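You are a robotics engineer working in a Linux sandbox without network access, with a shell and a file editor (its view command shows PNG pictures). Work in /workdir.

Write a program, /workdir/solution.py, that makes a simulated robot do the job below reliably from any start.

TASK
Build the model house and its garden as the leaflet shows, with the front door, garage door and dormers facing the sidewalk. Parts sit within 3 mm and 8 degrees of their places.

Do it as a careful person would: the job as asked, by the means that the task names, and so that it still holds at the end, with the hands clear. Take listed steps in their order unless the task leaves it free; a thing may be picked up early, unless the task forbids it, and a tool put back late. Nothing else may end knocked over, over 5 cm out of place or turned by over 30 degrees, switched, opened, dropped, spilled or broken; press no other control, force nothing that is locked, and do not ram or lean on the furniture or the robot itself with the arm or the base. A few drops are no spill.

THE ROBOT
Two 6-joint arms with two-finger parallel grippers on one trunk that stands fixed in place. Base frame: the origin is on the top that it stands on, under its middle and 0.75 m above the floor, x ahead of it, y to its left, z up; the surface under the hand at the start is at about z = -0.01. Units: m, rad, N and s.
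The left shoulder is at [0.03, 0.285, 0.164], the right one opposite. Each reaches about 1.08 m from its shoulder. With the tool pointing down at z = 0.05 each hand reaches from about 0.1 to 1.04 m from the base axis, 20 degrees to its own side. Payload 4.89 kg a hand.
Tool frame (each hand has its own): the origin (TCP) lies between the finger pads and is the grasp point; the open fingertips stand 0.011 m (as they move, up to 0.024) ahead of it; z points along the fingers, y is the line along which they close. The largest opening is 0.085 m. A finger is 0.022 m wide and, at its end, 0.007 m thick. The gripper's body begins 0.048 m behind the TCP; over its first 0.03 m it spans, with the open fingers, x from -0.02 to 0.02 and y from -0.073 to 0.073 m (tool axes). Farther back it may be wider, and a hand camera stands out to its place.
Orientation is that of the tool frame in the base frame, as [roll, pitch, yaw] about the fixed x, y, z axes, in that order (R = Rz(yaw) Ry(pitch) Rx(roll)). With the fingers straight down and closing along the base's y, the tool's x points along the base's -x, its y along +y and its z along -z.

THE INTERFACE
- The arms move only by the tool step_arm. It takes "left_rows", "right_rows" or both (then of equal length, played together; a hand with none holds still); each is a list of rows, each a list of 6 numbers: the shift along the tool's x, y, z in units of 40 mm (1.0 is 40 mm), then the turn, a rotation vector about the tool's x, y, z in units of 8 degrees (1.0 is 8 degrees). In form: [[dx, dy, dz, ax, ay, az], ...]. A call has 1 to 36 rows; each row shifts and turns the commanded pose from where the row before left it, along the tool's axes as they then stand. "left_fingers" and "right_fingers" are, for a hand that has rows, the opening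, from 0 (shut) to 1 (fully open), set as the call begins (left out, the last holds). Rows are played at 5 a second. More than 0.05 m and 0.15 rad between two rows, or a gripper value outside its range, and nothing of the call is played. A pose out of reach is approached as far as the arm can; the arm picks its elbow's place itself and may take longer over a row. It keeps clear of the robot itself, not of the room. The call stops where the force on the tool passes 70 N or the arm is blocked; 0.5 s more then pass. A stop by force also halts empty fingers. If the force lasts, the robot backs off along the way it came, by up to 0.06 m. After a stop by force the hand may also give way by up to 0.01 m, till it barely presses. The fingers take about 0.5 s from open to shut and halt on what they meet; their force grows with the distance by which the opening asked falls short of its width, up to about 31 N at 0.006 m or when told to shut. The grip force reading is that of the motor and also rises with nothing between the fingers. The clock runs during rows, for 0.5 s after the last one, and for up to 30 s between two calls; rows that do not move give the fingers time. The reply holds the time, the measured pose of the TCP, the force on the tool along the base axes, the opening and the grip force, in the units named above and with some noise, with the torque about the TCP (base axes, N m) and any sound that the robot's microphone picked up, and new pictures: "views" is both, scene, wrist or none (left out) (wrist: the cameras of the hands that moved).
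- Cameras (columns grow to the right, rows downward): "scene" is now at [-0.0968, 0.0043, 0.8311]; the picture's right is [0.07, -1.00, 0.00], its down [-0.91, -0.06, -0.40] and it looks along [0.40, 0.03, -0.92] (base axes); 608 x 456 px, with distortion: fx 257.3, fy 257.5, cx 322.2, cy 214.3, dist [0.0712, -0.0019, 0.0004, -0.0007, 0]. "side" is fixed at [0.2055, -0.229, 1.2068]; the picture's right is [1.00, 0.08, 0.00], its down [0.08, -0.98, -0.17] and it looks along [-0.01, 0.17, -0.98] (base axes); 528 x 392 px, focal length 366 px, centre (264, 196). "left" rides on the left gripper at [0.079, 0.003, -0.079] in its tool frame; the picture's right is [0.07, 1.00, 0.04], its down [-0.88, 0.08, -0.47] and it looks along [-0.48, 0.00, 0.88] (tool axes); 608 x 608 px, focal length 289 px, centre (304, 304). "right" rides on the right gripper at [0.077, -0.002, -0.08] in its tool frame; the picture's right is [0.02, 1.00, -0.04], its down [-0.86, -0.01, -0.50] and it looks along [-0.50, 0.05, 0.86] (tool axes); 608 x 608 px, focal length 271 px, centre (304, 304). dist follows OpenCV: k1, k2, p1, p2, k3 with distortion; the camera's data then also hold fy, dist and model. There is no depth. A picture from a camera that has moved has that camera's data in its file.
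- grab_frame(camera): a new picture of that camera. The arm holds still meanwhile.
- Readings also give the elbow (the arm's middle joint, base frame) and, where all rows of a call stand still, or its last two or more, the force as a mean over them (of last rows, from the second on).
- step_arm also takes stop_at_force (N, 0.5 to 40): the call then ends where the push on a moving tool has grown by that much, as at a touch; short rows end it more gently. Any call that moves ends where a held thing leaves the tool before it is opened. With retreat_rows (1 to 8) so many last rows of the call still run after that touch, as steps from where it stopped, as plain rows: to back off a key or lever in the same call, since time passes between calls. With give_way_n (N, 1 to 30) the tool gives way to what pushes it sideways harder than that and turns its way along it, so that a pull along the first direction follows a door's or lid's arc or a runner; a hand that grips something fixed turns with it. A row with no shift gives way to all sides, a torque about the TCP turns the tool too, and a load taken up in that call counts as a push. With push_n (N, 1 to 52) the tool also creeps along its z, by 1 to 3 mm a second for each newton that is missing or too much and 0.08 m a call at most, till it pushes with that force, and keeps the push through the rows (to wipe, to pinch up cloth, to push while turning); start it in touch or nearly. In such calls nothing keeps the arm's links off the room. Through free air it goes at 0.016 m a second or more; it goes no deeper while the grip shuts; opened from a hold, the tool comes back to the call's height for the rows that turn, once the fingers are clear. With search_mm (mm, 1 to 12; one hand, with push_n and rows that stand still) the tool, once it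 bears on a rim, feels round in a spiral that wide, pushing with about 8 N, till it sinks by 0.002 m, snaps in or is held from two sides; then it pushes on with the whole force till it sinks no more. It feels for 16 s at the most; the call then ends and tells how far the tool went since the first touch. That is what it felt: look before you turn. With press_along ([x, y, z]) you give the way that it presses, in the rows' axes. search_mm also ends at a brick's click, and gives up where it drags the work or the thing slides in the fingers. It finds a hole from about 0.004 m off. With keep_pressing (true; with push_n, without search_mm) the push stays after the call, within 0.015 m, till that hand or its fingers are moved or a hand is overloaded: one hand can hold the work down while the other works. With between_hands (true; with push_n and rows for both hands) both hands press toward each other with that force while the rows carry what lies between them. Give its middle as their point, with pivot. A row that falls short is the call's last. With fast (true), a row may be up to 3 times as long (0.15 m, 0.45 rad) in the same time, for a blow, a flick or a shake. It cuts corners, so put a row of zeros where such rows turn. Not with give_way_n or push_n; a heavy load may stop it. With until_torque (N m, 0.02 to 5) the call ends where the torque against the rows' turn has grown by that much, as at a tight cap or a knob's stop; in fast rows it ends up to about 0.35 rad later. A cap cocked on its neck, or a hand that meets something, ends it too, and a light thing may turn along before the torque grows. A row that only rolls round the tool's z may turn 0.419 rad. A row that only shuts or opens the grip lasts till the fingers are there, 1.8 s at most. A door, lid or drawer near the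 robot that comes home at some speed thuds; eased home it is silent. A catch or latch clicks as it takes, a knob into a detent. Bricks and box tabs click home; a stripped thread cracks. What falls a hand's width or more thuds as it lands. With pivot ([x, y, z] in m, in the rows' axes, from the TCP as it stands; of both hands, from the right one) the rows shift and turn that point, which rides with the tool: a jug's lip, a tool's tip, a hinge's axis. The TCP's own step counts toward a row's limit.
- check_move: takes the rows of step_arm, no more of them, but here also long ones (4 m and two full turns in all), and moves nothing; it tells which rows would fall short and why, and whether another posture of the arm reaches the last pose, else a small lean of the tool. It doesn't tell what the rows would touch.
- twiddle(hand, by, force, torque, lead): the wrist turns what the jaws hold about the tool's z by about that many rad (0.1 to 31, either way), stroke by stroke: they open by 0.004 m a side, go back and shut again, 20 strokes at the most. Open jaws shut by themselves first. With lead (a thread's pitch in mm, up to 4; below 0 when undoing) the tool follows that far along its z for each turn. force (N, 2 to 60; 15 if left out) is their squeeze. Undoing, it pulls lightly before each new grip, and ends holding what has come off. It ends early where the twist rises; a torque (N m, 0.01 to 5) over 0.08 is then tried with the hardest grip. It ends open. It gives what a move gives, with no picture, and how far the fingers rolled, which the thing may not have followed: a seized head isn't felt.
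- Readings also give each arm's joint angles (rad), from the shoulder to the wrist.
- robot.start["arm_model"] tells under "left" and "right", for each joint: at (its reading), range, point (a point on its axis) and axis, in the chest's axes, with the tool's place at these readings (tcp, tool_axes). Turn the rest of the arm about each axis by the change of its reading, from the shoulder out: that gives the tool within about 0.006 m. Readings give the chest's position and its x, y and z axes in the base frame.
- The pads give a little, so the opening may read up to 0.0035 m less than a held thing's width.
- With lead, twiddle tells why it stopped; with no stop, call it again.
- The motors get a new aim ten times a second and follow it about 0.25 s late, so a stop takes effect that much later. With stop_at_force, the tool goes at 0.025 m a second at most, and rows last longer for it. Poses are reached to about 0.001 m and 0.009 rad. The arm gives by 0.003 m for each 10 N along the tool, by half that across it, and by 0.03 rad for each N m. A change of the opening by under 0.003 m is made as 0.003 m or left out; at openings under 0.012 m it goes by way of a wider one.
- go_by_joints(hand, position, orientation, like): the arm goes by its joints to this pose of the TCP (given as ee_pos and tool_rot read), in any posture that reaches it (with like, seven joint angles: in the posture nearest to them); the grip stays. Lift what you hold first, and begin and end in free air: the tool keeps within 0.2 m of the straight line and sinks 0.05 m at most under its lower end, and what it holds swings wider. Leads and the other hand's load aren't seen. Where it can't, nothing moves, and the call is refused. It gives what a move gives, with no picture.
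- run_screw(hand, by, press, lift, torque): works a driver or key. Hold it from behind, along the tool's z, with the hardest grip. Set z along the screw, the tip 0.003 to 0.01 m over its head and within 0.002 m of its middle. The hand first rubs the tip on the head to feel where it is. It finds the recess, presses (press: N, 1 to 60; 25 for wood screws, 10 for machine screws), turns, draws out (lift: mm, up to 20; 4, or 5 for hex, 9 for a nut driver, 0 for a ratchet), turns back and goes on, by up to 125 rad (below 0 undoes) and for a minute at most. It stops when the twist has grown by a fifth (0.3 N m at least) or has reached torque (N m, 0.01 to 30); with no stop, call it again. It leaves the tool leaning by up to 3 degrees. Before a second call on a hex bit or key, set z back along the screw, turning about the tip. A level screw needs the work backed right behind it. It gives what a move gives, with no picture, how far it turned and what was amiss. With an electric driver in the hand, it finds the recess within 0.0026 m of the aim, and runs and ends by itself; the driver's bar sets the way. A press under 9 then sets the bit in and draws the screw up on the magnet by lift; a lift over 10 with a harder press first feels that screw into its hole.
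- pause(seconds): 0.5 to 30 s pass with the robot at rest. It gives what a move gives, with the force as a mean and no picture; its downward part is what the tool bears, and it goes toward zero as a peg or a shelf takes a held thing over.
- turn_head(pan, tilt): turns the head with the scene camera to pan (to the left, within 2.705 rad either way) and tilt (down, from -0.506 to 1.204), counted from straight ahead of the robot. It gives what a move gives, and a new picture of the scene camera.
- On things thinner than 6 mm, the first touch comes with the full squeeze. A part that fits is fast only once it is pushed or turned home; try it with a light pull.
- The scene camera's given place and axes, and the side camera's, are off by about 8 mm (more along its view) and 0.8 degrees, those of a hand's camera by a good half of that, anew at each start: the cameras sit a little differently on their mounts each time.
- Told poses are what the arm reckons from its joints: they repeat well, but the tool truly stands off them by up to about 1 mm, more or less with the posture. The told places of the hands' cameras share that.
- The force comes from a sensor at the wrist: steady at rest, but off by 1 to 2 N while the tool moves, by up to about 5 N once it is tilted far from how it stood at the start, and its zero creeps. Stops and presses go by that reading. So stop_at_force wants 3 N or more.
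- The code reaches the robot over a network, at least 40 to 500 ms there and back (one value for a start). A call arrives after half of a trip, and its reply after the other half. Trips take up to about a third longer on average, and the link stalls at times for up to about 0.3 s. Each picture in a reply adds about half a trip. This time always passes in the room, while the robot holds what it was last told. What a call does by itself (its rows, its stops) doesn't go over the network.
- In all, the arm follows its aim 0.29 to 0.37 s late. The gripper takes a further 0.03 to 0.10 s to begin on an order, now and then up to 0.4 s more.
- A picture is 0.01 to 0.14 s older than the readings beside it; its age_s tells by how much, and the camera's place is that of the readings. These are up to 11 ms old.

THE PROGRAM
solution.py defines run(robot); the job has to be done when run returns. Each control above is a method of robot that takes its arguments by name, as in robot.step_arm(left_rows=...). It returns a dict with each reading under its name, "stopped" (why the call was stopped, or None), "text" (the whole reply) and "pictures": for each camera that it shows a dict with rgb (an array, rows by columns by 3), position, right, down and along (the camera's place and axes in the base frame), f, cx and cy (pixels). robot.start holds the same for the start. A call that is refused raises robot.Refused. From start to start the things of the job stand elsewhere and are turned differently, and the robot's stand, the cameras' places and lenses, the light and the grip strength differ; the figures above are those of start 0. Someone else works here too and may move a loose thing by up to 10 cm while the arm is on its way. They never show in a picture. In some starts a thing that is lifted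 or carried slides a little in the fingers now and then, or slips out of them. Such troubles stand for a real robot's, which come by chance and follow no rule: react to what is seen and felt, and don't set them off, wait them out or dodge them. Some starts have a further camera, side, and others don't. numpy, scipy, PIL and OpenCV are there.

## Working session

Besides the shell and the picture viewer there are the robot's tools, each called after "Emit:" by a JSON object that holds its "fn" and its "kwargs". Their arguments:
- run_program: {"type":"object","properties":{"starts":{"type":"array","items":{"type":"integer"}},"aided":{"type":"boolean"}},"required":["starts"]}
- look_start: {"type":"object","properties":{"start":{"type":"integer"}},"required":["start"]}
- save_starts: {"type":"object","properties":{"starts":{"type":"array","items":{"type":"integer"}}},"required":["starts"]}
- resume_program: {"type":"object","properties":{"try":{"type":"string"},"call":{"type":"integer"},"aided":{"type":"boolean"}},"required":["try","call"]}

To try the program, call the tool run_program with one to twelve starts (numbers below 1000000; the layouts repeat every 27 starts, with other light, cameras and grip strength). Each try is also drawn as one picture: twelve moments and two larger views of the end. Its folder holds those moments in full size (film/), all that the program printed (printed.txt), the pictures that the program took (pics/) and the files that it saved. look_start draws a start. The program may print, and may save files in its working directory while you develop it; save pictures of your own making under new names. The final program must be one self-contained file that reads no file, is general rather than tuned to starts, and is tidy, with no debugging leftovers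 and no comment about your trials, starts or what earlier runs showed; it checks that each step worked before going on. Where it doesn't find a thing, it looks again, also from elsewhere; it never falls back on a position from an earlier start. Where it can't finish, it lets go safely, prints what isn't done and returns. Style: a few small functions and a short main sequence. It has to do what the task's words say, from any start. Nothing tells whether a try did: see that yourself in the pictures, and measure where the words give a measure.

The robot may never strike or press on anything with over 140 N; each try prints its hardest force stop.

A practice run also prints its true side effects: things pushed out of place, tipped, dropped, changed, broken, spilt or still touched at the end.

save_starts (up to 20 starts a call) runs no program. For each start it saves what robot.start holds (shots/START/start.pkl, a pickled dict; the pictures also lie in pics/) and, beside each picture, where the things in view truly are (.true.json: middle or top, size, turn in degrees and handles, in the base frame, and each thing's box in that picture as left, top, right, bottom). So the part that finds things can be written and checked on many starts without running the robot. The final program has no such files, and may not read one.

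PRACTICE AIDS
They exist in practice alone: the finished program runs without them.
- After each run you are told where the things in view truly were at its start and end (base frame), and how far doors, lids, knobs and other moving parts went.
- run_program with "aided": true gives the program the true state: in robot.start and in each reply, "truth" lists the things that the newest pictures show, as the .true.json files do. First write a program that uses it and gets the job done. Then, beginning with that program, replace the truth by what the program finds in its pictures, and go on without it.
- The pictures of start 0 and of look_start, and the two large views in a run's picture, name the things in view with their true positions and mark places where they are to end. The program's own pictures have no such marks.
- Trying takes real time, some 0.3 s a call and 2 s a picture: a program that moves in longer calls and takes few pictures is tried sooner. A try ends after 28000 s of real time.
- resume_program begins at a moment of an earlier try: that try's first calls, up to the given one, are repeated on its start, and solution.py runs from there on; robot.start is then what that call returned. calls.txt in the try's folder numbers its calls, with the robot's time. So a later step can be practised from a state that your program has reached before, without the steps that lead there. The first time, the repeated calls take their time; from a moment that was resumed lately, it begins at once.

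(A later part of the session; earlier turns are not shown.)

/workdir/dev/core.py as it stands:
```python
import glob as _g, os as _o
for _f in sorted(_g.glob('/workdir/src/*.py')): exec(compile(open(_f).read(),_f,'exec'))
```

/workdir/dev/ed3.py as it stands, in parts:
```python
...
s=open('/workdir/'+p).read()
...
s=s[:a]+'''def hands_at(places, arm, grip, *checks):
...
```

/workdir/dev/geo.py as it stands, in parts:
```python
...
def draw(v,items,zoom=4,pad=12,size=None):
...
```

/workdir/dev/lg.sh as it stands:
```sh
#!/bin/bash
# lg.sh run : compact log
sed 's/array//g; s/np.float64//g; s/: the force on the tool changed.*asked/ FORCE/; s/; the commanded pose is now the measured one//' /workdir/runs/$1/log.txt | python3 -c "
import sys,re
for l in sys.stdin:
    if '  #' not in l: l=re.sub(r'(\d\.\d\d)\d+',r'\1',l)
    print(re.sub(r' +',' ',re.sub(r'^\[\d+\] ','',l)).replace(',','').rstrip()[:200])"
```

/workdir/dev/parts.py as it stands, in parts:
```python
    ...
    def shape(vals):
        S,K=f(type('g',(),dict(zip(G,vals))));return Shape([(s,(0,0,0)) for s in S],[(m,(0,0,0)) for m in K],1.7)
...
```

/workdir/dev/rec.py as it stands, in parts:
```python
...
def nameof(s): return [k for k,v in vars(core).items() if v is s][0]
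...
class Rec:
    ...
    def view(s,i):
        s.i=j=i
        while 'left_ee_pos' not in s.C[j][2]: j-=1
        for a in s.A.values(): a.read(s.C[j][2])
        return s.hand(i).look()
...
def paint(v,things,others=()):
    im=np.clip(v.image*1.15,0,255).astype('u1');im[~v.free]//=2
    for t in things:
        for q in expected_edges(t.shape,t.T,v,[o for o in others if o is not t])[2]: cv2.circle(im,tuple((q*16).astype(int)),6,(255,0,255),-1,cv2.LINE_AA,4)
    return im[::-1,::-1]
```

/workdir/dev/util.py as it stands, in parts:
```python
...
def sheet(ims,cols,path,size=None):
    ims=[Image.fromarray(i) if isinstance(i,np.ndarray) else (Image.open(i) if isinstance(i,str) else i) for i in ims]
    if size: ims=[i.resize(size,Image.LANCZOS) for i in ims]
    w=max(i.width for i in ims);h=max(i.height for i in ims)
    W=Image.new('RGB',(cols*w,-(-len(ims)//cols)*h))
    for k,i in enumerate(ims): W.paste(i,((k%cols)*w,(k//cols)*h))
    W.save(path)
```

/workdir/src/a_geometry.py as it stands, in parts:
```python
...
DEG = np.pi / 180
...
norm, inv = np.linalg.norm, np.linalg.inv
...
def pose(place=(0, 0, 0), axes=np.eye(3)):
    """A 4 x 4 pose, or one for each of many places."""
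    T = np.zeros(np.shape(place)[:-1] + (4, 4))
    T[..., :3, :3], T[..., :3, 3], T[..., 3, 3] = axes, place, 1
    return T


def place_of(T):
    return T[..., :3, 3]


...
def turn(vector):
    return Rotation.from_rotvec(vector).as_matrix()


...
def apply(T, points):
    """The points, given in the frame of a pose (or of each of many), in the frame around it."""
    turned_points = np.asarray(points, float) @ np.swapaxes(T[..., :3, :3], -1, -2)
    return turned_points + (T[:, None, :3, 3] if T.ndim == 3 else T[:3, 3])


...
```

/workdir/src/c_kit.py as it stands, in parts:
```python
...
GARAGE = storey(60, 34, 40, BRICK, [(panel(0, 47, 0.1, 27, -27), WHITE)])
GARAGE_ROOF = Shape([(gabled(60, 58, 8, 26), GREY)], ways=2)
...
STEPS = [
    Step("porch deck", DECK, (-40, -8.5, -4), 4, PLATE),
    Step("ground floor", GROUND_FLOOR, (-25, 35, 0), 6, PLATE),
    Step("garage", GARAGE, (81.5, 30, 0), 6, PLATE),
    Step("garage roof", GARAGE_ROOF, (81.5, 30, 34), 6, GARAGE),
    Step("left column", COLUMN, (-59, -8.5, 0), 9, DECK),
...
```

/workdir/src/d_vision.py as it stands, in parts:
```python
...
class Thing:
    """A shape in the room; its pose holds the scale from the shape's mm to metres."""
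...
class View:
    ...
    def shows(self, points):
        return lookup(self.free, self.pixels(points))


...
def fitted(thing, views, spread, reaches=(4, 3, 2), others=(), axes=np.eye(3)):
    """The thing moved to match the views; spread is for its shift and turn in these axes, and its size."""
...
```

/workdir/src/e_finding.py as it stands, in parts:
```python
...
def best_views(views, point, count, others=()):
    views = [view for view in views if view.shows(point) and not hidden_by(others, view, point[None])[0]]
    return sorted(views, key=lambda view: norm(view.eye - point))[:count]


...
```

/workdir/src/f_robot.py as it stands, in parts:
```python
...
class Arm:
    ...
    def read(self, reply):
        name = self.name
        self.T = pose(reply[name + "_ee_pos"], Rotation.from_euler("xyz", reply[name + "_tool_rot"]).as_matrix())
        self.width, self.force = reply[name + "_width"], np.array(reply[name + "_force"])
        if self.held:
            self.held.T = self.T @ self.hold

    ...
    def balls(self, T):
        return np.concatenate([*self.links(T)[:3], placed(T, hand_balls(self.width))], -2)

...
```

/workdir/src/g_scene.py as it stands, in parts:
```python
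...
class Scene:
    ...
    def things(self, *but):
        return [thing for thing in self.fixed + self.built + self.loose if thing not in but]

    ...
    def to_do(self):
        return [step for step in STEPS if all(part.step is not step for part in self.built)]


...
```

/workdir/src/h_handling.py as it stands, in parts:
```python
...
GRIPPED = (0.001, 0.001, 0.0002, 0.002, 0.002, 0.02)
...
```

Emit:
{"fn": "run_program", "kwargs": {"starts": [1,8,26,16]}}

```text
start 1: the program ran to its end; ended at 4378 s after 1352 calls; force stops 0; side effects: none; picture: runs/011_start1/film.png
truly, at the start (base frame, m): brick ground floor middle [0.162, 0.259, 0.021], turned -70.0 degrees; upper floor middle [0.3, 0.295, 0.017], turned -61.0 degrees; main roof middle [0.381, 0.336, 0.016], turned -64.0 degrees; dormer middle [0.389, -0.209, 0.014], turned 47.0 degrees; dormer middle [0.285, -0.28, 0.014], turned 134.0 degrees; chimney middle [0.354, -0.268, 0.016], turned 123.0 degrees; brick garage middle [0.3, 0.536, 0.018], turned 148.0 degrees; garage roof middle [0.263, 0.431, 0.011], turned -23.0 degrees; porch deck middle [0.434, -0.499, 0.005], turned 72.0 degrees; porch roof middle [0.632, -0.258, 0.008], turned 166.0 degrees; porch column middle [0.316, -0.213, 0.018], turned 116.0 degrees; porch column middle [0.381, -0.17, 0.018], turned -154.0 degrees; round model tree middle [0.442, -0.263, 0.03], turned 143.0 degrees; round model tree middle [0.504, -0.481, 0.03], turned 23.0 degrees; model cypress middle [0.571, -0.242, 0.041], turned 8.0 degrees; model hedge middle [0.244, -0.414, 0.009], turned 12.0 degrees
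truly, at the end (base frame, m): brick ground floor middle [0.353, 0.048, 0.039], turned -79.0 degrees; upper floor middle [0.353, 0.048, 0.074], turned -79.0 degrees; main roof middle [0.353, 0.049, 0.105], turned -78.0 degrees; dormer middle [0.332, 0.078, 0.107], turned 101.0 degrees; dormer middle [0.345, 0.013, 0.107], turned -78.0 degrees; chimney middle [0.371, -0.01, 0.123], turned 101.0 degrees; brick garage middle [0.368, -0.059, 0.051], turned -79.0 degrees; garage roof middle [0.456, -0.052, 0.024], turned -38.0 degrees; porch deck middle [0.308, 0.054, 0.018], turned -79.0 degrees; porch roof middle [0.308, 0.054, 0.06], turned -79.0 degrees; porch column middle [0.311, 0.036, 0.036], turned 101.0 degrees; porch column middle [0.304, 0.072, 0.036], turned -169.0 degrees; round model tree middle [0.275, 0.125, 0.036], turned 161.0 degrees; round model tree middle [0.303, -0.121, 0.036], turned 71.0 degrees; model cypress middle [0.359, 0.156, 0.046], turned 119.0 degrees; model hedge middle [0.262, -0.007, 0.021], turned 101.0 degrees
Setback: no free way was found
Setback: no free way was found
Setback: a part isn't in its place
Setback: a part isn't in its place
Setback: the garage wasn't found
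Setback: the porch deck wasn't found
Setback: the porch deck wasn't found
Setback: the porch deck wasn't found
Setback: the porch deck wasn't found
Setback: the porch deck wasn't found
Setback: the porch deck wasn't found
Not done: the porch deck isn't in its place.
Not done: the garage isn't in its place.
Not done: the garage roof isn't in its place.
Not done: the left column isn't in its place.
Not done: the right column isn't in its place.
Not done: the porch roof isn't in its place.
Not done: the hedge isn't in its place.
Not done: the right round tree isn't in its place.

start 8: the program ran to its end; ended at 299 s after 117 calls; force stops 0; side effects: none; picture: runs/011_start8/film.png
truly, at the start (base frame, m): brick ground floor middle [0.209, 0.359, 0.02], turned -100.0 degrees; upper floor middle [0.642, 0.317, 0.016], turned -129.0 degrees; main roof middle [0.324, 0.347, 0.015], turned 97.0 degrees; dormer middle [0.314, -0.173, 0.013], turned -9.0 degrees; dormer middle [0.5, 0.053, 0.013], turned 101.0 degrees; chimney middle [0.264, -0.168, 0.015], turned 122.0 degrees; brick garage middle [0.501, 0.294, 0.017], turned -171.0 degrees; garage roof middle [0.399, 0.466, 0.01], turned 80.0 degrees; porch deck middle [0.275, -0.45, 0.003], turned 60.0 degrees; porch roof middle [0.18, -0.179, 0.007], turned -52.0 degrees; porch column middle [0.356, -0.227, 0.017], turned -167.0 degrees; porch column middle [0.492, -0.102, 0.017], turned 67.0 degrees; round model tree middle [0.34, -0.379, 0.029], turned 22.0 degrees; round model tree middle [0.521, -0.326, 0.029], turned -124.0 degrees; model cypress middle [0.573, -0.352, 0.04], turned -14.0 degrees; model hedge middle [0.454, -0.477, 0.007], turned -80.0 degrees
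truly, at the end (base frame, m): brick ground floor middle [0.209, 0.359, 0.02], turned -100.0 degrees; upper floor middle [0.642, 0.317, 0.016], turned -129.0 degrees; main roof middle [0.324, 0.347, 0.015], turned 97.0 degrees; dormer middle [0.314, -0.173, 0.013], turned -9.0 degrees; dormer middle [0.5, 0.053, 0.013], turned 101.0 degrees; chimney middle [0.264, -0.168, 0.015], turned 122.0 degrees; brick garage middle [0.501, 0.294, 0.017], turned -171.0 degrees; garage roof middle [0.399, 0.466, 0.01], turned 80.0 degrees; porch deck middle [0.237, -0.508, 0.003], turned 60.0 degrees; porch roof middle [0.18, -0.179, 0.007], turned -52.0 degrees; porch column middle [0.356, -0.227, 0.017], turned -167.0 degrees; porch column middle [0.492, -0.102, 0.017], turned 67.0 degrees; round model tree middle [0.34, -0.379, 0.029], turned 22.0 degrees; round model tree middle [0.521, -0.326, 0.029], turned -124.0 degrees; model cypress middle [0.573, -0.352, 0.04], turned -14.0 degrees; model hedge middle [0.454, -0.477, 0.007], turned -80.0 degrees
Setback: a part is no longer where it was
Setback: no free way was found
Setback: no free way was found
Setback: the arm fell short
Setback: the arm fell short
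Setback: the arm fell short
Setback: the arm fell short
Setback: the arm fell short
Setback: the arm fell short
Setback: the arm fell short
Setback: the arm fell short
Setback: the arm fell short
Not done: the porch deck isn't in its place.
Not done: the ground floor isn't in its place.
Not done: the garage isn't in its place.
Not done: the garage roof isn't in its place.
Not done: the left column isn't in its place.
Not done: the right column isn't in its place.
Not done: the porch roof isn't in its place.
Not done: the upper floor isn't in its place.
Not done: the main roof isn't in its place.
Not done: the chimney isn't in its place.
Not done: the left dormer isn't in its place.
Not done: the right dormer isn't in its place.
Not done: the hedge isn't in its place.
Not done: the fence isn't in its place.
Not done: the cypress isn't in its place.
Not done: the left round tree isn't in its place.
Not done: the right round tree isn't in its place.

start 26: the program ran to its end; ended at 1174 s after 464 calls; force stops 0; side effects: none; picture: runs/011_start26/film.png
truly, at the start (base frame, m): brick ground floor middle [0.031, 0.243, 0.023], turned 139.0 degrees; upper floor middle [0.382, 0.247, 0.019], turned 71.0 degrees; main roof middle [0.272, 0.268, 0.018], turned 82.0 degrees; dormer middle [0.416, -0.331, 0.015], turned -67.0 degrees; dormer middle [0.2, -0.256, 0.015], turned -86.0 degrees; chimney middle [0.374, -0.112, 0.018], turned 29.0 degrees; brick garage middle [0.483, 0.256, 0.02], turned -21.0 degrees; garage roof middle [0.49, 0.404, 0.012], turned 129.0 degrees; porch deck middle [0.375, 0.0, 0.005], turned -86.0 degrees; porch roof middle [0.278, -0.524, 0.009], turned 170.0 degrees; porch column middle [0.09, -0.242, 0.02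], turned -58.0 degrees; porch column middle [0.163, -0.268, 0.02], turned -117.0 degrees; round model tree middle [0.244, -0.405, 0.033], turned -170.0 degrees; round model tree middle [0.469, -0.4, 0.033], turned 8.0 degrees; model cypress middle [0.017, -0.196, 0.044], turned 108.0 degrees; model hedge middle [0.268, -0.281, 0.01], turned -92.0 degrees
truly, at the end (base frame, m): brick ground floor middle [0.265, 0.004, 0.042], turned -95.0 degrees; upper floor middle [0.264, 0.004, 0.081], turned -95.0 degrees; main roof middle [0.264, 0.004, 0.114], turned -95.0 degrees; dormer middle [0.245, -0.031, 0.116], turned -95.0 degrees; dormer middle [0.252, 0.042, 0.116], turned -95.0 degrees; chimney middle [0.264, -0.062, 0.134], turned 85.0 degrees; brick garage middle [0.249, -0.109, 0.039], turned -96.0 degrees; garage roof middle [0.249, -0.11, 0.068], turned 84.0 degrees; porch deck middle [0.22, 0.025, 0.02], turned -95.0 degrees; porch roof middle [0.219, 0.025, 0.066], turned 84.0 degrees; porch column middle [0.221, 0.045, 0.039], turned -5.0 degrees; porch column middle [0.218, 0.004, 0.039], turned -95.0 degrees; round model tree middle [0.207, 0.11, 0.039], turned -137.0 degrees; round model tree middle [0.16, -0.156, 0.039], turned 68.0 degrees; model cypress middle [0.305, 0.116, 0.051], turned 114.0 degrees; model hedge middle [0.153, -0.025, 0.023], turned -95.0 degrees

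start 16: the program ran to its end; ended at 3058 s after 1116 calls; force stops 0; side effects: none; picture: runs/011_start16/film.png
truly, at the start (base frame, m): brick ground floor middle [0.277, 0.205, 0.017], turned 174.0 degrees; upper floor middle [0.458, 0.226, 0.013], turned -88.0 degrees; main roof middle [0.257, 0.332, 0.012], turned 9.0 degrees; dormer middle [0.291, -0.278, 0.009], turned -99.0 degrees; dormer middle [0.18, -0.388, 0.009], turned 79.0 degrees; brick garage middle [0.336, 0.47, 0.014], turned -169.0 degrees; garage roof middle [0.566, 0.213, 0.006], turned 14.0 degrees; porch deck middle [0.391, -0.557, -0.001], turned 140.0 degrees; porch roof middle [0.525, -0.441, 0.003], turned -98.0 degrees; porch column middle [0.271, -0.316, 0.014], turned -3.0 degrees; porch column middle [0.349, -0.279, 0.014], turned 137.0 degrees; round model tree middle [0.189, -0.315, 0.027], turned -55.0 degrees; round model tree middle [0.324, -0.393, 0.027], turned -50.0 degrees; model cypress middle [0.371, -0.327, 0.039], turned 100.0 degrees; model hedge middle [0.143, 0.064, 0.003], turned -155.0 degrees; picket fence middle [0.648, -0.435, 0.005], turned 91.0 degrees
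truly, at the end (base frame, m): brick ground floor middle [0.375, -0.031, 0.036], turned -95.0 degrees; upper floor middle [0.375, -0.03, 0.075], turned -95.0 degrees; main roof middle [0.375, -0.03, 0.109], turned -95.0 degrees; dormer middle [0.363, 0.008, 0.111], turned -95.0 degrees; dormer middle [0.356, -0.065, 0.119], turned -95.0 degrees; chimney middle [0.376, -0.098, 0.129], turned 174.0 degrees; brick garage middle [0.36, -0.145, 0.033], turned -95.0 degrees; garage roof middle [0.359, -0.145, 0.062], turned 85.0 degrees; porch deck middle [0.329, -0.011, 0.014], turned -95.0 degrees; porch roof middle [0.329, -0.011, 0.06], turned 84.0 degrees; porch column middle [0.327, -0.031, 0.033], turned 85.0 degrees; porch column middle [0.331, 0.01, 0.033], turned 175.0 degrees; round model tree middle [0.189, -0.315, 0.027], turned -55.0 degrees; round model tree middle [0.324, -0.393, 0.027], turned -50.0 degrees; model cypress middle [0.371, -0.327, 0.039], turned 100.0 degrees; model hedge middle [0.262, -0.06, 0.018], turned 85.0 degrees
Setback: a part slipped out of the fingers
Setback: no free way was found
Setback: the right dormer wasn't found
Setback: the right dormer wasn't found
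Setback: the right dormer wasn't found
Setback: the right dormer wasn't found
Setback: the right dormer wasn't found
Setback: the right dormer wasn't found
Not done: the right dormer isn't in its place.
Not done: the fence isn't in its place.
Not done: the cypress isn't in its place.
Not done: the left round tree isn't in its place.
Not done: the right round tree isn't in its place.
```

```bash
cd /workdir; bash dev/lg.sh 011_start8 | grep -A32 "=====" | cut -c1-220; echo; bash dev/lg.sh 011_start1 | grep -v "^ #" | grep -v "^hold" | head -70 | cut -c1-150
```

```text
===== porch deck
 #104 left 36 t 270.9 [0.295 -0.4548 0.0872] F [-0.1 0.0 0.4] w 0.0428
 #105 left 7 t 273.0 [0.2748 -0.4488 0.0458] F [0.7 0.3 0.2] w 0.0428
 #106 grab_frame {'camera': 'left'}
hover 0.03 [-1.67 -0.85 0. ]
SETBACK a part is no longer where it was
 #107 left 7 t 275.9 [0.2748 -0.449 0.0956] F [-0.7 0.5 0.0] w 0.0428
SETBACK no free way was found
 #108 left 7 t 282.2 [0.2752 -0.4491 0.1456] F [0.0 0.3 0.1] w 0.0428
SETBACK no free way was found
 #109 left 7 t 287.4 [0.2741 -0.4479 0.1554] F [0.4 0.6 -0.1] w 0.0428 {'left hand out of reach approached as far as the arm can': 'row 3 (row 3: joint 3 at its end (1 is at the shoulder); short by 0.
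SETBACK the arm fell short
 #110 left 7 t 289.3 [0.2739 -0.4458 0.1644] F [0.3 0.4 -0.2] w 0.0428 {'left hand out of reach approached as far as the arm can': 'row 3 (row 3: joint 3 at its end (1 is at the shoulder); short by 0.
SETBACK the arm fell short
 #111 left 7 t 291.1 [0.2739 -0.4447 0.1739] F [-0.3 0.9 -0.9] w 0.0428 {'left hand out of reach approached as far as the arm can': 'row 3 (row 3: joint 3 at its end (1 is at the shoulder); short by 0
SETBACK the arm fell short
 #112 left 7 t 292.5 [0.2729 -0.4427 0.1833] F [0.2 0.7 -0.8] w 0.0428 {'left hand out of reach approached as far as the arm can': 'row 3 (row 3: joint 3 at its end (1 is at the shoulder); short by 0.
SETBACK the arm fell short
 #113 left 7 t 293.8 [0.2728 -0.4412 0.1934] F [0.3 0.7 -0.2] w 0.0428 {'left hand out of reach approached as far as the arm can': 'row 3 (row 3: joint 3 at its end (1 is at the shoulder); short by 0.
SETBACK the arm fell short
 #114 left 7 t 295.2 [0.2716 -0.4392 0.2027] F [0.7 1.2 0.3] w 0.0428 {'left hand out of reach approached as far as the arm can': 'row 3 (row 3: joint 3 at its end (1 is at the shoulder); short by 0.0
SETBACK the arm fell short
 #115 left 7 t 296.5 [0.2717 -0.4379 0.2115] F [-0.3 0.3 -0.6] w 0.0428 {'left hand out of reach approached as far as the arm can': 'row 3 (row 3: joint 3 at its end (1 is at the shoulder); short by 0
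SETBACK the arm fell short
 #116 left 7 t 297.9 [0.2704 -0.4358 0.2212] F [0.7 0.1 -0.7] w 0.0428 {'left hand out of reach approached as far as the arm can': 'row 3 (row 3: joint 3 at its end (1 is at the shoulder); short by 0.
SETBACK the arm fell short
 #117 left 7 t 299.2 [0.2705 -0.4335 0.23] F [0.2 0.5 0.0] w 0.0428 {'left hand out of reach approached as far as the arm can': 'row 3 (row 3: joint 3 at its end (1 is at the shoulder); short by 0.011
SETBACK the arm fell short

plate guess 0.51
plate left 7 0.90 98.36
plate right 7 0.89 98.35
found 0 True [('ROUND_TREE' (0.87)) ('DECK' (0.84)) ('ROUND_TREE' (0.81)) ('RACK' (0.79)) ('HEDGE' (0.76)) ('CHIMNEY' (0.75)) ('CYPRESS' (0.75)) ('UPP
===== porch deck
hover 0.86 [ 0.34 -0.21 0. ]
gripped 0.73 [0.09 0.66 0.14] 29.7 29.5
TOUCH porch deck 0 left 15.29 off [-0.07 -0.34 15.03] seat [0.22 0.09 0.10] x [ 1. 0.00 -0.00] right
TOUCH porch deck 1 left -0.8 off [ 0.24 -0.12 -0.78] seat [0.22 0.13 0.23] x [ 1. -0.00 -0.00] right
released 0.72 [ 0.25 -0.05 -0.02]
===== ground floor
hover 0.74 [-0.16 0.42 -0. ]
gripped 0.61 [ 0.24 -0.26 -0.20] 53.1 53.1
TOUCH ground floor 0 left 20.64 off [-0.32 -0.72 20.30] seat [ 0.16 -0.02 0.07] x [1. 0.00 0.00] right
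TOUCH ground floor 1 left -0.35 off [ 0.11 -0.29 -0.34] seat [ 0.20 0.00 -0.02] x [ 1. -0.00 -0.00] right
released 0.89 [ 0.57 -0.21 0.18]
===== garage
hover 0.83 [ 1.06 -0.32 0. ]
gripped 0.86 [-0.12 -0.78 0.26] 53.1 53.1
TOUCH garage 0 left 51.24 off [-0.73 1.03 50.39 ] seat [ 1.18 -0.40 0.03] x [-1. -0.00 0.00] left
TOUCH garage 1 left 4.42 off [ 0.39 -0.31 4.34] seat [ 1.20 -0.23 -0.24] x [-1. 0.00 -0.00] left
TOUCH garage 2 left 3.81 off [-0.13 -0.29 3.74] seat [ 1.41 -0.28 -0.06] x [-1. 0.00 0.00] left
TOUCH garage 3 left -0.45 off [ 1.08 0.15 -0.43] seat [ 1.14 -0.31 -0.15] x [-1. -0.00 -0.00] left
released 0.68 [ 1.53 -0.05 0.06]
again COLUMN False 3 0.81 [ 0.17 -0.42 0. ] [ 0. 0. -3.95]
again COLUMN False 3 0.70 [ 0.16 -0.38 0. ] [ 0. 0. -3.49]
again DORMER False 3 0.75 [-0.25 -1.06 -0. ] [ 0. 0. -0.57]
again FENCE False 3 0.80 [-0.04 -0.89 0. ] [ 0. 0. -0.17]
again GARAGE True 3 0.89 [ 0.16 -1.57 0. ] [0. 0. 0.21]
again GROUND_FLOOR True 3 0.89 [-0.05 -1.48 0. ] [ 0. 0. -0.22]
again DECK True 3 0.80 [ 0.30 -1.45 0. ] [ 0. 0. -0.12]
===== garage roof
hover 0.75 [ 0.27 -0.01 0. ]
gripped 0.74 [ 0.02 0.05 -0.32] 59.1 59.0
TOUCH garage roof 0 left 19.77 off [-0.79 0.66 19.44] seat [ 0.50 0.16 -0.18] x [-0.00 -1. 0.00] right
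TOUCH garage roof 1 left 0.47 off [-0.00 0.06 0.46] seat [ 0.08 -0.23 -0.07] x [ 0.00 -0.99 0.01] right
released 0.85 [ 0.24 -0.33 0.12]
===== left column
hover 0.78 [0.74 1.19 0. ]
gripped 0.61 [0.17 0.05 0.00] 10.9 10.4
TOUCH left column 0 left 45.71 off [-0.15 0.40 44.95] seat [ 0.07 -0.19 -0.08] x [ 0.00 -1. 0.00] right
TOUCH left column 1 left 7.39 off [-0.19 0.19 7.26] seat [ 0.03 -0.43 -0.00] x [-0.00 -1. -0.00] right
TOUCH left column 2 left 8.29 off [-0.49 0.10 8.15] seat [-0.14 -0.43 0.19] x [ 0.00 -1. 0.00] right
TOUCH left column 3 left 9.67 off [ 0.48 -0.63 9.50] seat [-0.04 -0.58 0.21] x [-0.00 -0.99 -0.02] right
TOUCH left column 4 left -0.29 off [ 0.17 0.98 -0.28] seat [-0.64 -0.39 0.08] x [ 0.00 -1. 0.00] right
released 0.82 [-0.59 -0.16 0.02]
===== right column
hover 0.76 [1.08 0.42 0. ]
gripped 0.60 [-0.07 0.49 -0.00] 10.9 10.4
TOUCH right column 0 left 45.93 off [-0.22 0.35 45.17] seat [-0.42 -0.32 -0.07] x [ 0.00 -1. -0.00] right
TOUCH right column 1 left -0.14 off [-0.27 0.01 -0.13] seat [-0.33 -0.27 -0.17 ] x [ 0.00 -1. 0.00] right
released 0.82 [-0.66 -0.59 0.01 ]
===== porch roof
hover 0.73 [0.05 0.22 0. ]
gripped 0.59 [ 0.10 0.59 -0.03] 29.7 29.5
TOUCH porch roof 0 left 15.23 off [ 0.01 -0.07 14.98] seat [ 0.38 -0.34 0.03] x [1. 0.00 0.00 ] right
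TOUCH porch roof 1 left -0.35 off [-0.42 0.37 -0.34] seat [ 0.12 -0.41 0.13 ] x [ 1. -0.00 0.00] right
released 0.78 [ 0.30 -0.08 0.10]
===== upper floor
hover 0.82 [ 0.54 -0.62 0. ]
gripped 0.79 [0.21 0.03 0.26] 53.1 53.1
TOUCH upper floor 0 left 31.41 off [-0.57 0.46 30.89] seat [ 1.01 -0.09 -0.16] x [-1. 0.00 0.00] left
TOUCH upper floor 1 left 2.88 off [-0.97 0.32 2.83] seat [ 1.27 -0.29 -0.14] x [-1. -0.00 0.00 ] left
TOUCH upper floor 2 left -0.3 off [-0.18 0.06 -0.29] seat [ 1.08 -0.27 -0.26] x [-0.99 0.00 0.03] left
released 0.94 [ 0.75 -0.17 0.06]
===== main roof
hover 0.89 [ 0.52 -0.59 0. ]
gripped 0.89 [-0.64 0.14 0.23] 58.1 58.0
TOUCH main roof 0 left 15.24 off [-1.12 1.03 14.99] seat [ 0.91 -0.05 -0.12] x [-1. -0.00 -0.00] left
TOUCH main roof 1 left -0.18 off [ 0.06 -0.10 -0.17] seat [ 1.17 -0.20 0.00] x [-1. -0.00 0.00] left
```

```bash
cd /workdir; bash dev/lg.sh 011_start1 | grep -v "^ #" | grep -v "^hold" | tail -n +71 | grep -v "^hover\|^gripped\|False\| 0 left" | cut -c1-150 | head -75
```

```text
released 0.80 [ 0.73 -0.31 -0.07]
===== chimney
TOUCH chimney 1 left 0.25 off [0.19 1.17 0.24] seat [-0.64 -0.25 0.09] x [-0.00 -1. -0.00] right
released 0.85 [-0.31 -0.01 -0.00]
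===== left dormer
TOUCH left dormer 1 left 26.2 off [-0.55 -0.98 25.76] seat [-0.47 0.27 0.04] x [-0.00 -0.96 -0.26] right
TOUCH left dormer 2 left 26.96 off [-0.15 0.02 26.51] seat [-0.84 0.16 0.19 ] x [-0.00 -0.96 -0.25] right
TOUCH left dormer 3 left 26.72 off [ 0.88 -0.27 26.28] seat [-0.58 0.34 0.02] x [-0.01 -0.96 -0.26] right
TOUCH left dormer 4 left 26.87 off [-1.09 -0.21 26.43] seat [-0.56 0.68 0.17] x [-0.00 -0.96 -0.25] right
TOUCH left dormer 5 left 0.26 off [-0.17 -0.43 0.25] seat [-0.33 -0.24 0.10] x [-0.01 -0.96 -0.26] right
released 0.85 [-0.23 -0.29 0.03]
===== right dormer
TOUCH right dormer 1 left 0.87 off [-0.27 -0.25 0.85] seat [-0.29 0.14 -0.08] x [-0.00 -0.96 -0.26] right
released 0.82 [-0.57 -0.31 0.01]
===== hedge
SETBACK no free way was found
===== hedge
SETBACK no free way was found
===== hedge
TOUCH hedge 1 left -0.07 off [-0.25 -0.15 -0.06] seat [ 0.91 -0.28 -0.19] x [-1. -0.00 -0.00] left
released 0.65 [ 0.12 -0.54 0.01 ]
===== fence
TOUCH fence 1 left 3.42 off [ 0.33 -0.30 3.36] seat [ 0.88 -0.00 -0.10] x [-0.99 -0.00 -0.01] left
TOUCH fence 2 left -0.02 off [-0.16 -0.18 -0.01] seat [ 0.83 -0.00 -0.05] x [-1. 0.00 -0.00] left
released 0.90 [ 0.40 -0.44 -0.01]
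===== cypress
TOUCH cypress 1 left 0.6 off [-0.25 -0.84 0.58] seat [-0.00 0.01 -0.36] x [ 0.96 0.26 -0.00] right
released 0.77 [ 0.06 -0.04 -0.00]
===== left round tree
TOUCH left round tree 1 left 0.74 off [-0.39 0.79 0.72] seat [-0.29 -0.17 0.07] x [ 0.26 -0.96 0.00 ] right
released 0.32 [-0.30 0.34 0.00]
again ROUND_TREE True 3 0.40 [0.42 0.57 0. ] [0. 0. 1.40]
again CYPRESS True 3 0.76 [0.25 0.44 0. ] [ 0. 0. -0.83]
again FENCE True 3 0.74 [-0.44 0.48 0. ] [0. 0. 0.06]
again HEDGE True 3 0.57 [-0.62 0.84 0. ] [0. 0. 0.31]
again DORMER True 3 0.72 [-0.34 0.68 0. ] [ 0. -0. 0.08]
again DORMER True 3 0.76 [-0.48 0.21 0. ] [ 0. -0. -0.88]
again CHIMNEY True 3 0.78 [0.52 0.30 0. ] [ 0. 0. -0.17]
again PORCH_ROOF True 3 0.72 [-0.14 0.15 0. ] [ 0. 0. -0.27]
===== right round tree
TOUCH right round tree 1 left -0.39 off [ 0.48 1.08 -0.38] seat [ 0.08 -0.09 0.06 ] x [ 0.25 -0.96 -0.00] right
released 0.47 [0.02 0.28 0.02]
again ROUND_TREE True 4 0.69 [-0.07 0.18 0. ] [0. 0. 4.50]
again ROUND_TREE True 5 0.68 [0.41 0.26 0. ] [0. 0. 0.12]
again CYPRESS True 4 0.75 [0.10 0.00 0. ] [0. 0. 1.82]
again FENCE True 5 0.79 [-0.00 0.47 0. ] [ 0. 0. -0.02]
again HEDGE True 5 0.53 [-0.62 0.53 0. ] [0. 0. 0.29]
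again DORMER True 5 0.76 [-0.14 0.66 0. ] [ 0. -0. -0.12]
again DORMER True 5 0.81 [-0.27 0.36 0. ] [ 0. -0. -0.47]
again CHIMNEY True 5 0.77 [0.30 0.63 0. ] [ 0. 0. -0.28]
again PORCH_ROOF True 5 0.73 [0.04 0.23 0. ] [ 0. 0. -0.22]
again GARAGE_ROOF True 5 0.17 [-0.53 0.39 0. ] [0. 0. 1.07]
again GARAGE True 5 0.32 [3.53 4.02 2.95] [ 4.65 -6.10 8.23]
SETBACK a part isn't in its place
again ROUND_TREE True 4 0.60 [ 0.16 -0.02 0. ] [0. 0. 0.07]
again CYPRESS True 3 0.76 [-0.29 -0.08 0. ] [ 0. 0. -0.36]
again FENCE True 5 0.76 [-0.21 0.18 0. ] [0. 0. 0.18]
again HEDGE True 5 0.60 [-0.66 -0.04 0. ] [0. 0. 0.34]
again DORMER True 4 0.77 [-0.11 0.59 0. ] [ 0. -0. 0.69]
again DORMER True 4 0.79 [-0.32 0.18 0. ] [ 0. -0. -0.34]
again CHIMNEY True 3 0.76 [0.61 0.64 0. ] [0. 0. 0.25]
again PORCH_ROOF True 5 0.67 [-0.06 0.13 0. ] [ 0. 0. -0.10]
found 0 True []
again ROUND_TREE True 7 0.56 [ 0.17 -0.19 0. ] [0. 0. 1.33]
again ROUND_TREE True 7 0.47 [ 0.20 -0.04 0. ] [0. 0. 0.28]
again CYPRESS True 7 0.76 [-0.03 0.12 0. ] [ 0. 0. -3.98]
again FENCE True 7 0.71 [-0.25 0.11 0. ] [0. 0. 0.05]
again HEDGE True 7 0.60 [-0.55 -0.01 0. ] [0. 0. 0.30]
again DORMER True 7 0.75 [-0.29 0.55 0. ] [ 0. -0. 0.49]
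again DORMER True 7 0.81 [-0.52 0.17 0. ] [ 0. -0. -0.25]
again CHIMNEY True 7 0.78 [0.28 0.52 0. ] [0. 0. 0.35]
again PORCH_ROOF True 7 0.70 [-0.21 -0.07 0. ] [ 0. 0. -0.27]
found 0 True []
again ROUND_TREE True 7 0.56 [ 0.17 -0.19 0. ] [0. 0. 1.33]
again ROUND_TREE True 7 0.47 [ 0.20 -0.04 0. ] [0. 0. 0.28]
```

```bash
cd /workdir/dev; cat > rep.py <<'EOF'
"""replay of a recorded build"""
from rec import *
core.say=lambda *a:0;core.nm=nm=lambda t:nameof(t.shape)
class Rep(Rec):
    def __init__(s,run):
        super().__init__(run);s.states=[i for i,c in enumerate(s.C) if c[0]=='state']
        s.num={};n=0
        for i,c in enumerate(s.C):
            if c[0] not in('start','state'): n+=1;s.num[n]=i
    def load(s,k):
        i=s.states[k];d=s.C[i][1];sc=s.scene
        sc.fixed,sc.built,sc.loose=[[Thing(getattr(core,n),T) for n,T in g] for g in d['things']]
        for t,n in zip(sc.built[1:],d.get('steps',[0])[1:]): t.step=[x for x in STEPS if x.name==n][0]
        sc.table,sc.scale,sc.top,sc.unknown=d['table'],d['scale'],d['top'],0
        for a,l,w in zip(sc.arms,d['lens'],d['white']): a.lens,a.white,a.slack,a.held=l,w,0,None
        end=(s.states+[1e9])[k%len(s.states)+1]
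        j=i
        while 'left_ee_pos' not in s.C[j][2]: j-=1
        for a in sc.arms: a.read(s.C[j][2])
        return d,[p for p in s.pics if i<p<end]
    def at(s,n):
        """load the last state before call n"""
        return s.load(max(k for k,i in enumerate(s.states) if i<s.num[n]))
    def views(s,a,b): return [s.view(i) for i in s.pics if s.num[a]<=i<=s.num[b]]
EOF
cd ..; bash dev/lg.sh 011_start1 | grep -A40 "= right round" | grep -E "grab|released|GARAGE"; bash dev/lg.sh 011_start1 | grep -A8 "= hedge" | head -24
```

```text
 #434 grab_frame {'camera': 'right'}
 #437 grab_frame {'camera': 'right'}
 #441 grab_frame {'camera': 'right'}
 #444 grab_frame {'camera': 'right'}
 #447 grab_frame {'camera': 'right'}
released 0.47 [0.02 0.28 0.02]
 #449 grab_frame {'camera': 'right'}
 #451 grab_frame {'camera': 'right'}
 #453 grab_frame {'camera': 'right'}
 #455 grab_frame {'camera': 'right'}
 #457 grab_frame {'camera': 'right'}
===== hedge
 #334 right 36 t 992.6 [0.035 -0.9048 0.3556] F [-0.6 -0.1 0.2] w 0.0271
 #335 right 15 t 996.5 [-0.3059 -0.7285 0.356] F [0.4 -0.6 -0.1] w 0.0271
SETBACK no free way was found
 #336 left 19 t 1005.2 [-0.0136 0.5785 0.1572] F [-1.1 0.0 1.0] w 0.0848
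 #337 grab_frame {'camera': 'left'}
 #338 left 8 t 1008.4 [-0.0156 0.6 0.1571] F [-0.2 -0.7 1.9] w 0.0848
 #339 grab_frame {'camera': 'left'}
 #340 left 8 t 1011.7 [-0.0832 0.5481 0.1562] F [0.3 -0.1 1.4] w 0.0848
--
===== hedge
 #351 right 20 t 1040.1 [-0.3082 -0.7277 0.3537] F [-0.1 -0.2 0.2] w 0.0851
SETBACK no free way was found
 #352 left 19 t 1048.8 [-0.0136 0.5776 0.1591] F [-0.8 0.1 1.2] w 0.0848
 #353 grab_frame {'camera': 'left'}
 #354 left 7 t 1051.9 [-0.0721 0.5438 0.1563] F [0.3 -0.2 1.4] w 0.0848
 #355 grab_frame {'camera': 'left'}
 #356 left 11 t 1055.8 [-0.0963 0.4953 0.1571] F [0.0 -0.8 1.4] w 0.0848
 #357 grab_frame {'camera': 'left'}
--
===== hedge
 #360 left 36 t 1071.2 [0.4694 0.4858 0.3565] F [-1.9 -0.2 -0.3] w 0.0257
 #361 left 36 t 1079.4 [0.2418 -0.4154 0.0576] F [-0.9 -0.2 0.1] w 0.0257
 #362 grab_frame {'camera': 'left'}
```

```bash
cd /workdir/dev; cat > q.py <<'EOF'
from rep import *
r=Rep('011_start1');r.at(449);sc=r.scene
g=[t for t in sc.built if t.shape in(GARAGE,GARAGE_ROOF)]
sheet([paint(v,g,sc.built) for v in r.views(437,437)+r.views(449,457)],3,'../view/a.png',(450,450))
EOF
python3 q.py
```

```text
(no output)
```

View /workdir/view/a.png

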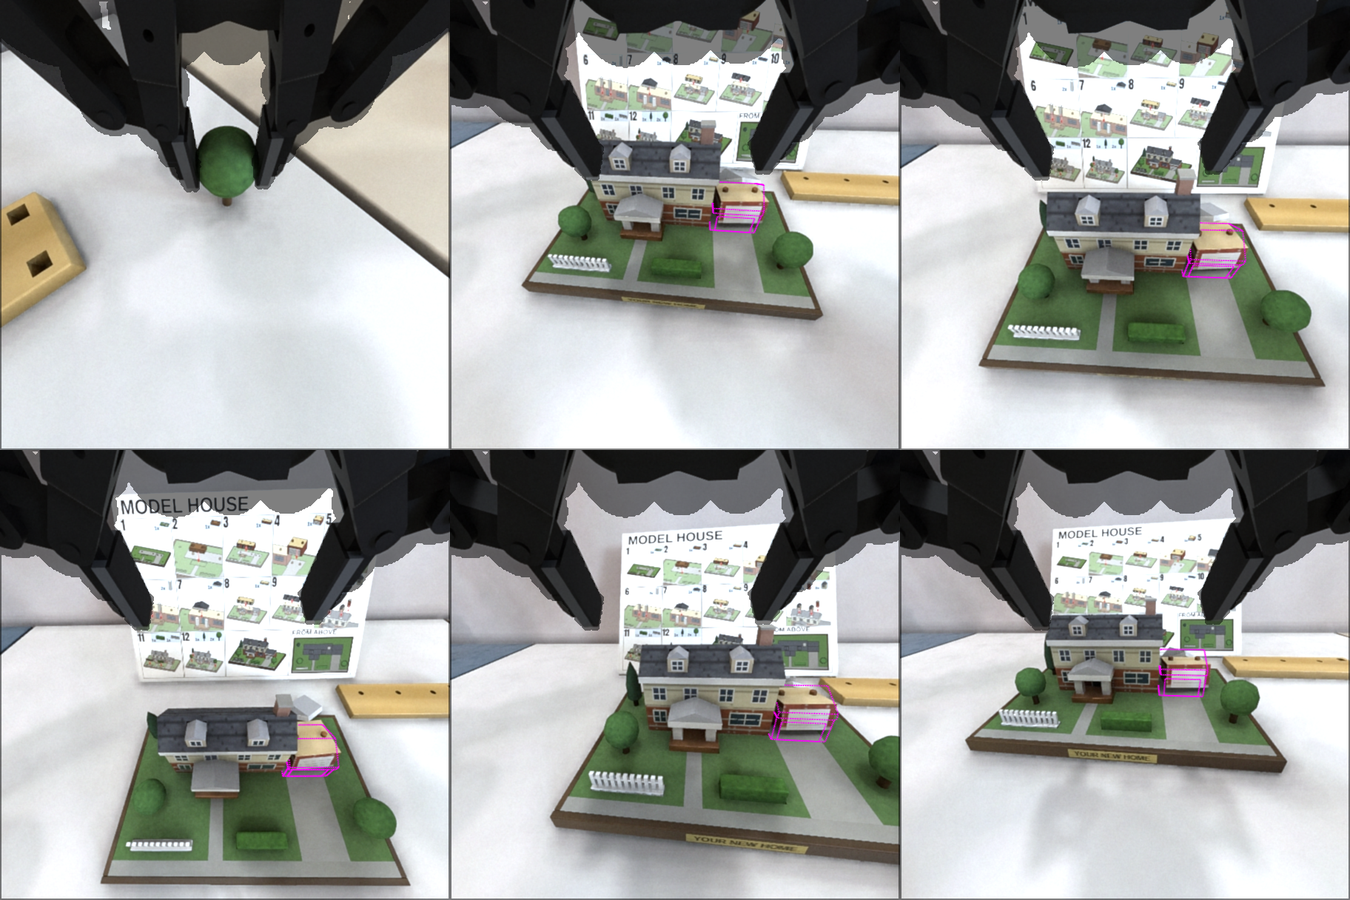

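```bash
cd /workdir/dev; grep heard ../runs/011_start1/log.txt | cut -c1-200; cat > q.py <<'EOF'
from rep import *
r=Rep('011_start1');sc=r.scene;inv_n={i:n for n,i in r.num.items()}
for k in range(4,20):
    d,P=r.load(k);g=[t for t in sc.built if t.shape is GARAGE_ROOF][0]
    out=[]
    for i in P:
        v=r.view(i)
        if best_views([v],g.top,1,sc.things(g)) and norm(v.eye-g.top)<.3: out.append((inv_n[i],round(float(fitted(g,[v],GRIPPED,others=sc.things(g)).score),2)))
    print(sc.to_do()[0].name,out)
EOF
python3 q.py
```

```text
left column [(185, 0.75), (192, 0.86), (207, 0.88)]
right column [(216, 0.81), (219, 0.83), (222, 0.84)]
porch roof [(231, 0.69), (237, 0.66)]
upper floor [(249, 0.02), (258, 0.53)]
main roof [(267, 0.05), (270, 0.07), (273, 0.14)]
chimney [(285, 0.7), (288, 0.77), (291, 0.72)]
left dormer [(300, 0.8), (303, 0.81), (306, 0.78), (309, 0.78), (312, 0.79), (315, 0.87), (318, 0.81)]
right dormer [(327, 0.78), (330, 0.83), (333, 0.82)]
hedge []
hedge []
hedge []
hedge []
hedge []
fence []
cypress []
left round tree []
```

```bash
cd /workdir/dev; bash lg.sh 011_start1 | grep -A100 "#331 " | grep -E "#|==" | head -92 | grep -v grab | cut -c1-110; cat > q.py <<'EOF'
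from rep import *
r=Rep('011_start1');r.at(449);sc=r.scene
g=[t for t in sc.built if t.shape in(GARAGE_ROOF,)]
V=[v for v in r.views(333,447) if v.shows(g[0].top)]
print([n for n in range(333,448) if r.num[n] in r.pics and r.view(r.num[n]).shows(g[0].top)])
sheet([draw(v,[(t.shape,t.T) for t in g],size=200,pad=30) for v in V],6,'../view/a.png')
EOF
python3 q.py
```

```text
 #331 right 5 t 981.0 [0.3277 0.0094 0.1312] F [0.4 -0.4 0.5] w 0.0271
 #332 right 6 t 983.2 [0.3272 0.0084 0.1711] F [0.2 -0.1 0.4] w 0.0271
===== hedge
 #334 right 36 t 992.6 [0.035 -0.9048 0.3556] F [-0.6 -0.1 0.2] w 0.0271
 #335 right 15 t 996.5 [-0.3059 -0.7285 0.356] F [0.4 -0.6 -0.1] w 0.0271
 #336 left 19 t 1005.2 [-0.0136 0.5785 0.1572] F [-1.1 0.0 1.0] w 0.0848
 #338 left 8 t 1008.4 [-0.0156 0.6 0.1571] F [-0.2 -0.7 1.9] w 0.0848
 #340 left 8 t 1011.7 [-0.0832 0.5481 0.1562] F [0.3 -0.1 1.4] w 0.0848
 #342 left 7 t 1014.7 [-0.0972 0.4959 0.1567] F [-0.3 -0.8 1.6] w 0.0848
 #344 left 27 t 1021.8 [-0.3083 0.7279 0.3544] F [-0.5 -0.2 -0.3] w 0.0848
 #345 right 17 t 1026.2 [0.0938 -0.6445 0.1692] F [-0.6 -1.1 0.1] w 0.0851
 #347 right 14 t 1030.7 [0.1942 -0.5676 0.1566] F [-2.1 -0.5 -1.4] w 0.0851
 #349 right 10 t 1034.3 [0.1903 -0.6287 0.1563] F [-2.2 -0.6 -1.2] w 0.0851
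===== hedge
 #351 right 20 t 1040.1 [-0.3082 -0.7277 0.3537] F [-0.1 -0.2 0.2] w 0.0851
 #352 left 19 t 1048.8 [-0.0136 0.5776 0.1591] F [-0.8 0.1 1.2] w 0.0848
 #354 left 7 t 1051.9 [-0.0721 0.5438 0.1563] F [0.3 -0.2 1.4] w 0.0848
 #356 left 11 t 1055.8 [-0.0963 0.4953 0.1571] F [0.0 -0.8 1.4] w 0.0848
 #358 left 7 t 1058.8 [-0.0748 0.5805 0.1575] F [-0.3 -1.4 1.2] w 0.0848
===== hedge
 #360 left 36 t 1071.2 [0.4694 0.4858 0.3565] F [-1.9 -0.2 -0.3] w 0.0257
 #361 left 36 t 1079.4 [0.2418 -0.4154 0.0576] F [-0.9 -0.2 0.1] w 0.0257
 #363 left 12 t 1083.5 [0.244 -0.4153 0.0304] F [-1.0 -0.2 0.7] w 0.0257
 #364 left 5 t 1090.3 [0.244 -0.4152 0.0305] F [-1.4 -0.6 0.9] w 0.0135
 #366 left 4 t 1092.8 [0.2436 -0.4148 0.05] F [-1.3 -0.4 -0.1] w 0.0135
 #367 left 16 t 1097.0 [0.2624 -0.0074 0.0764] F [-1.4 -0.3 0.4] w 0.0135
 #368 left 5 t 1099.0 [0.2624 -0.0074 0.0744] F [-1.3 -0.3 0.6] w 0.0135
 #370 left 15 t 1103.8 [0.2629 -0.0075 0.0496] F [-1.5 0.0 0.5] w 0.0135
 #371 left 12 t 1106.6 [0.2623 -0.0075 0.0431] F [-1.2 -0.4 1.0] w 0.0135 stopped in row 10 (left hand) FORCE;
 #373 left 5 t 1109.5 [0.2622 -0.0074 0.043] F [-1.2 0.3 0.7] w 0.0201
 #374 left 5 t 1111.6 [0.2622 -0.0074 0.0733] F [-1.6 -0.2 -0.1] w 0.0201
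===== fence
 #376 left 8 t 1115.2 [0.1666 -0.1221 0.06] F [-1.2 0.3 0.5] w 0.0149
 #378 left 13 t 1119.5 [0.1675 -0.1229 0.0302] F [-1.4 -0.2 1.1] w 0.0149
 #379 left 5 t 1121.7 [0.1675 -0.1229 0.0303] F [-1.7 -0.3 1.2] w 0.0026
 #381 left 4 t 1124.2 [0.1672 -0.1226 0.0451] F [-2.0 -0.2 -0.3] w 0.0026
 #382 left 21 t 1129.4 [0.2377 0.1013 0.0637] F [-1.4 -0.5 0.4] w 0.0026
 #383 left 6 t 1131.6 [0.2377 0.1026 0.0586] F [-1.6 -0.6 0.3] w 0.0026
 #385 left 12 t 1135.7 [0.2371 0.1013 0.0507] F [-1.7 -0.3 0.4] w 0.0026
 #386 left 13 t 1138.0 [0.2368 0.1013 0.0465] F [-1.9 -0.4 0.6] w 0.0026 stopped in row 7 (left hand) FORCE; t
 #388 left 10 t 1141.8 [0.237 0.1025 0.0488] F [-1.4 -0.5 0.3] w 0.0026
 #389 left 11 t 1144.7 [0.2369 0.1019 0.0432] F [-1.6 -0.3 1.0] w 0.0026 stopped in row 10 (left hand) FORCE; 
 #391 left 5 t 1147.4 [0.2369 0.1019 0.0432] F [-1.3 0.0 0.7] w 0.0079
 #392 left 5 t 1149.5 [0.2368 0.1018 0.0734] F [-1.8 -0.1 0.1] w 0.0079
===== cypress
 #394 left 36 t 1159.0 [0.0642 0.8701 0.3576] F [-1.4 0.1 0.3] w 0.0079
 #395 left 15 t 1162.9 [-0.3052 0.7289 0.3558] F [-1.1 -0.1 0.8] w 0.0079
 #396 right 36 t 1172.4 [0.5754 -0.2541 0.3547] F [-0.1 -0.3 0.3] w 0.034
 #397 right 11 t 1175.6 [0.5717 -0.243 0.1082] F [0.1 0.0 -0.2] w 0.034
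 #399 right 19 t 1181.1 [0.5719 -0.2418 0.0522] F [0.1 -0.3 0.1] w 0.034
 #400 right 5 t 1187.9 [0.5719 -0.2418 0.0523] F [0.3 -0.4 0.7] w 0.0215
 #402 right 4 t 1190.4 [0.5717 -0.2418 0.0726] F [-0.1 -0.5 -0.4] w 0.0215
 #403 right 25 t 1196.5 [0.3593 0.1567 0.1428] F [-0.3 -0.4 0.0] w 0.0215
 #404 right 6 t 1198.7 [0.3584 0.1565 0.1387] F [0.2 0.0 0.2] w 0.0215
[333, 428, 430, 432, 447]
```

View /workdir/view/a.png

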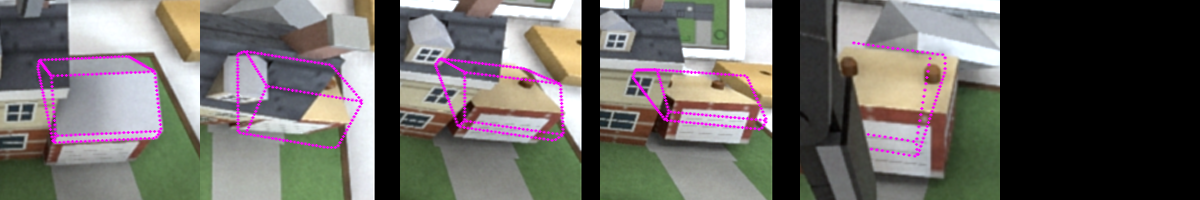

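```bash
cd /workdir/dev; cat >> rep.py <<'EOF'
    def path(s,n):
        i=s.num[n];kw=s.C[i][1];h='left' if 'left_rows' in kw else 'right';a=s.A[h];j=i-1
        while 'left_ee_pos' not in s.C[j][2]: j-=1
        for b in s.A.values(): b.read(s.C[j][2])
        P=[a.T]
        for r in np.array(kw[h+'_rows']): P.append(P[-1]@pose(r[:3]*.04,turn(r[3:]*8*DEG)))
        a.read(s.C[i][2]);return a,np.array(P)
EOF
cat > q.py <<'EOF'
from rep import *
r=Rep('011_start1');r.at(360);sc=r.scene
g=[t for t in sc.built if t.shape in(GARAGE_ROOF,GARAGE)]
tree=KDTree(np.vstack([apply(t.T,t.shape.points) for t in g]))
for n in range(334,428):
    if r.C[r.num[n]][0]!='step_arm': continue
    a,P=r.path(n);B=a.balls(P);d=tree.query(B[...,:3])[0]-B[...,3]
    k=np.unravel_index(d.argmin(),d.shape)
    if d.min()<.06: print(n,a.name,round(d.min(),3),k,len(P),B[k],place_of(P[k[0]]),r.C[r.num[n]][2]['text'][:0])
a,P=r.path(403);print(place_of(P)[::2]);print(g[1].top)
EOF
python3 q.py
```

```text
367 left 0.046 (np.int64(11), np.int64(93)) 17 [ 0.304 -0.069  0.099  0.009] [ 0.271 -0.073  0.074] 
368 left 0.053 (np.int64(3), np.int64(90)) 6 [ 0.296 -0.007  0.099  0.009] [ 0.263 -0.007  0.073] 
370 left 0.041 (np.int64(15), np.int64(90)) 16 [ 0.296 -0.008  0.075  0.009] [ 0.262 -0.008  0.05 ] 
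371 left 0.038 (np.int64(12), np.int64(90)) 13 [ 0.296 -0.009  0.065  0.009] [ 0.262 -0.008  0.04 ] 
373 left 0.036 (np.int64(1), np.int64(90)) 6 [ 0.299 -0.007  0.068  0.009] [ 0.262 -0.007  0.043] 
374 left 0.037 (np.int64(0), np.int64(90)) 6 [ 0.299 -0.007  0.068  0.009] [ 0.262 -0.007  0.043] 
376 left 0.053 (np.int64(1), np.int64(90)) 9 [ 0.292 -0.015  0.098  0.009] [ 0.258 -0.015  0.072] 
[[ 0.572 -0.242  0.073]
 [ 0.572 -0.242  0.108]
 [ 0.572 -0.242  0.143]
 [ 0.568 -0.211  0.143]
 [ 0.556 -0.15   0.143]
 [ 0.537 -0.09   0.143]
 [ 0.51  -0.03   0.143]
 [ 0.475  0.028  0.143]
 [ 0.434  0.082  0.143]
 [ 0.385  0.133  0.143]
 [ 0.358  0.156  0.143]
 [ 0.358  0.156  0.143]
 [ 0.358  0.156  0.143]]
[ 0.368 -0.056  0.075]
```

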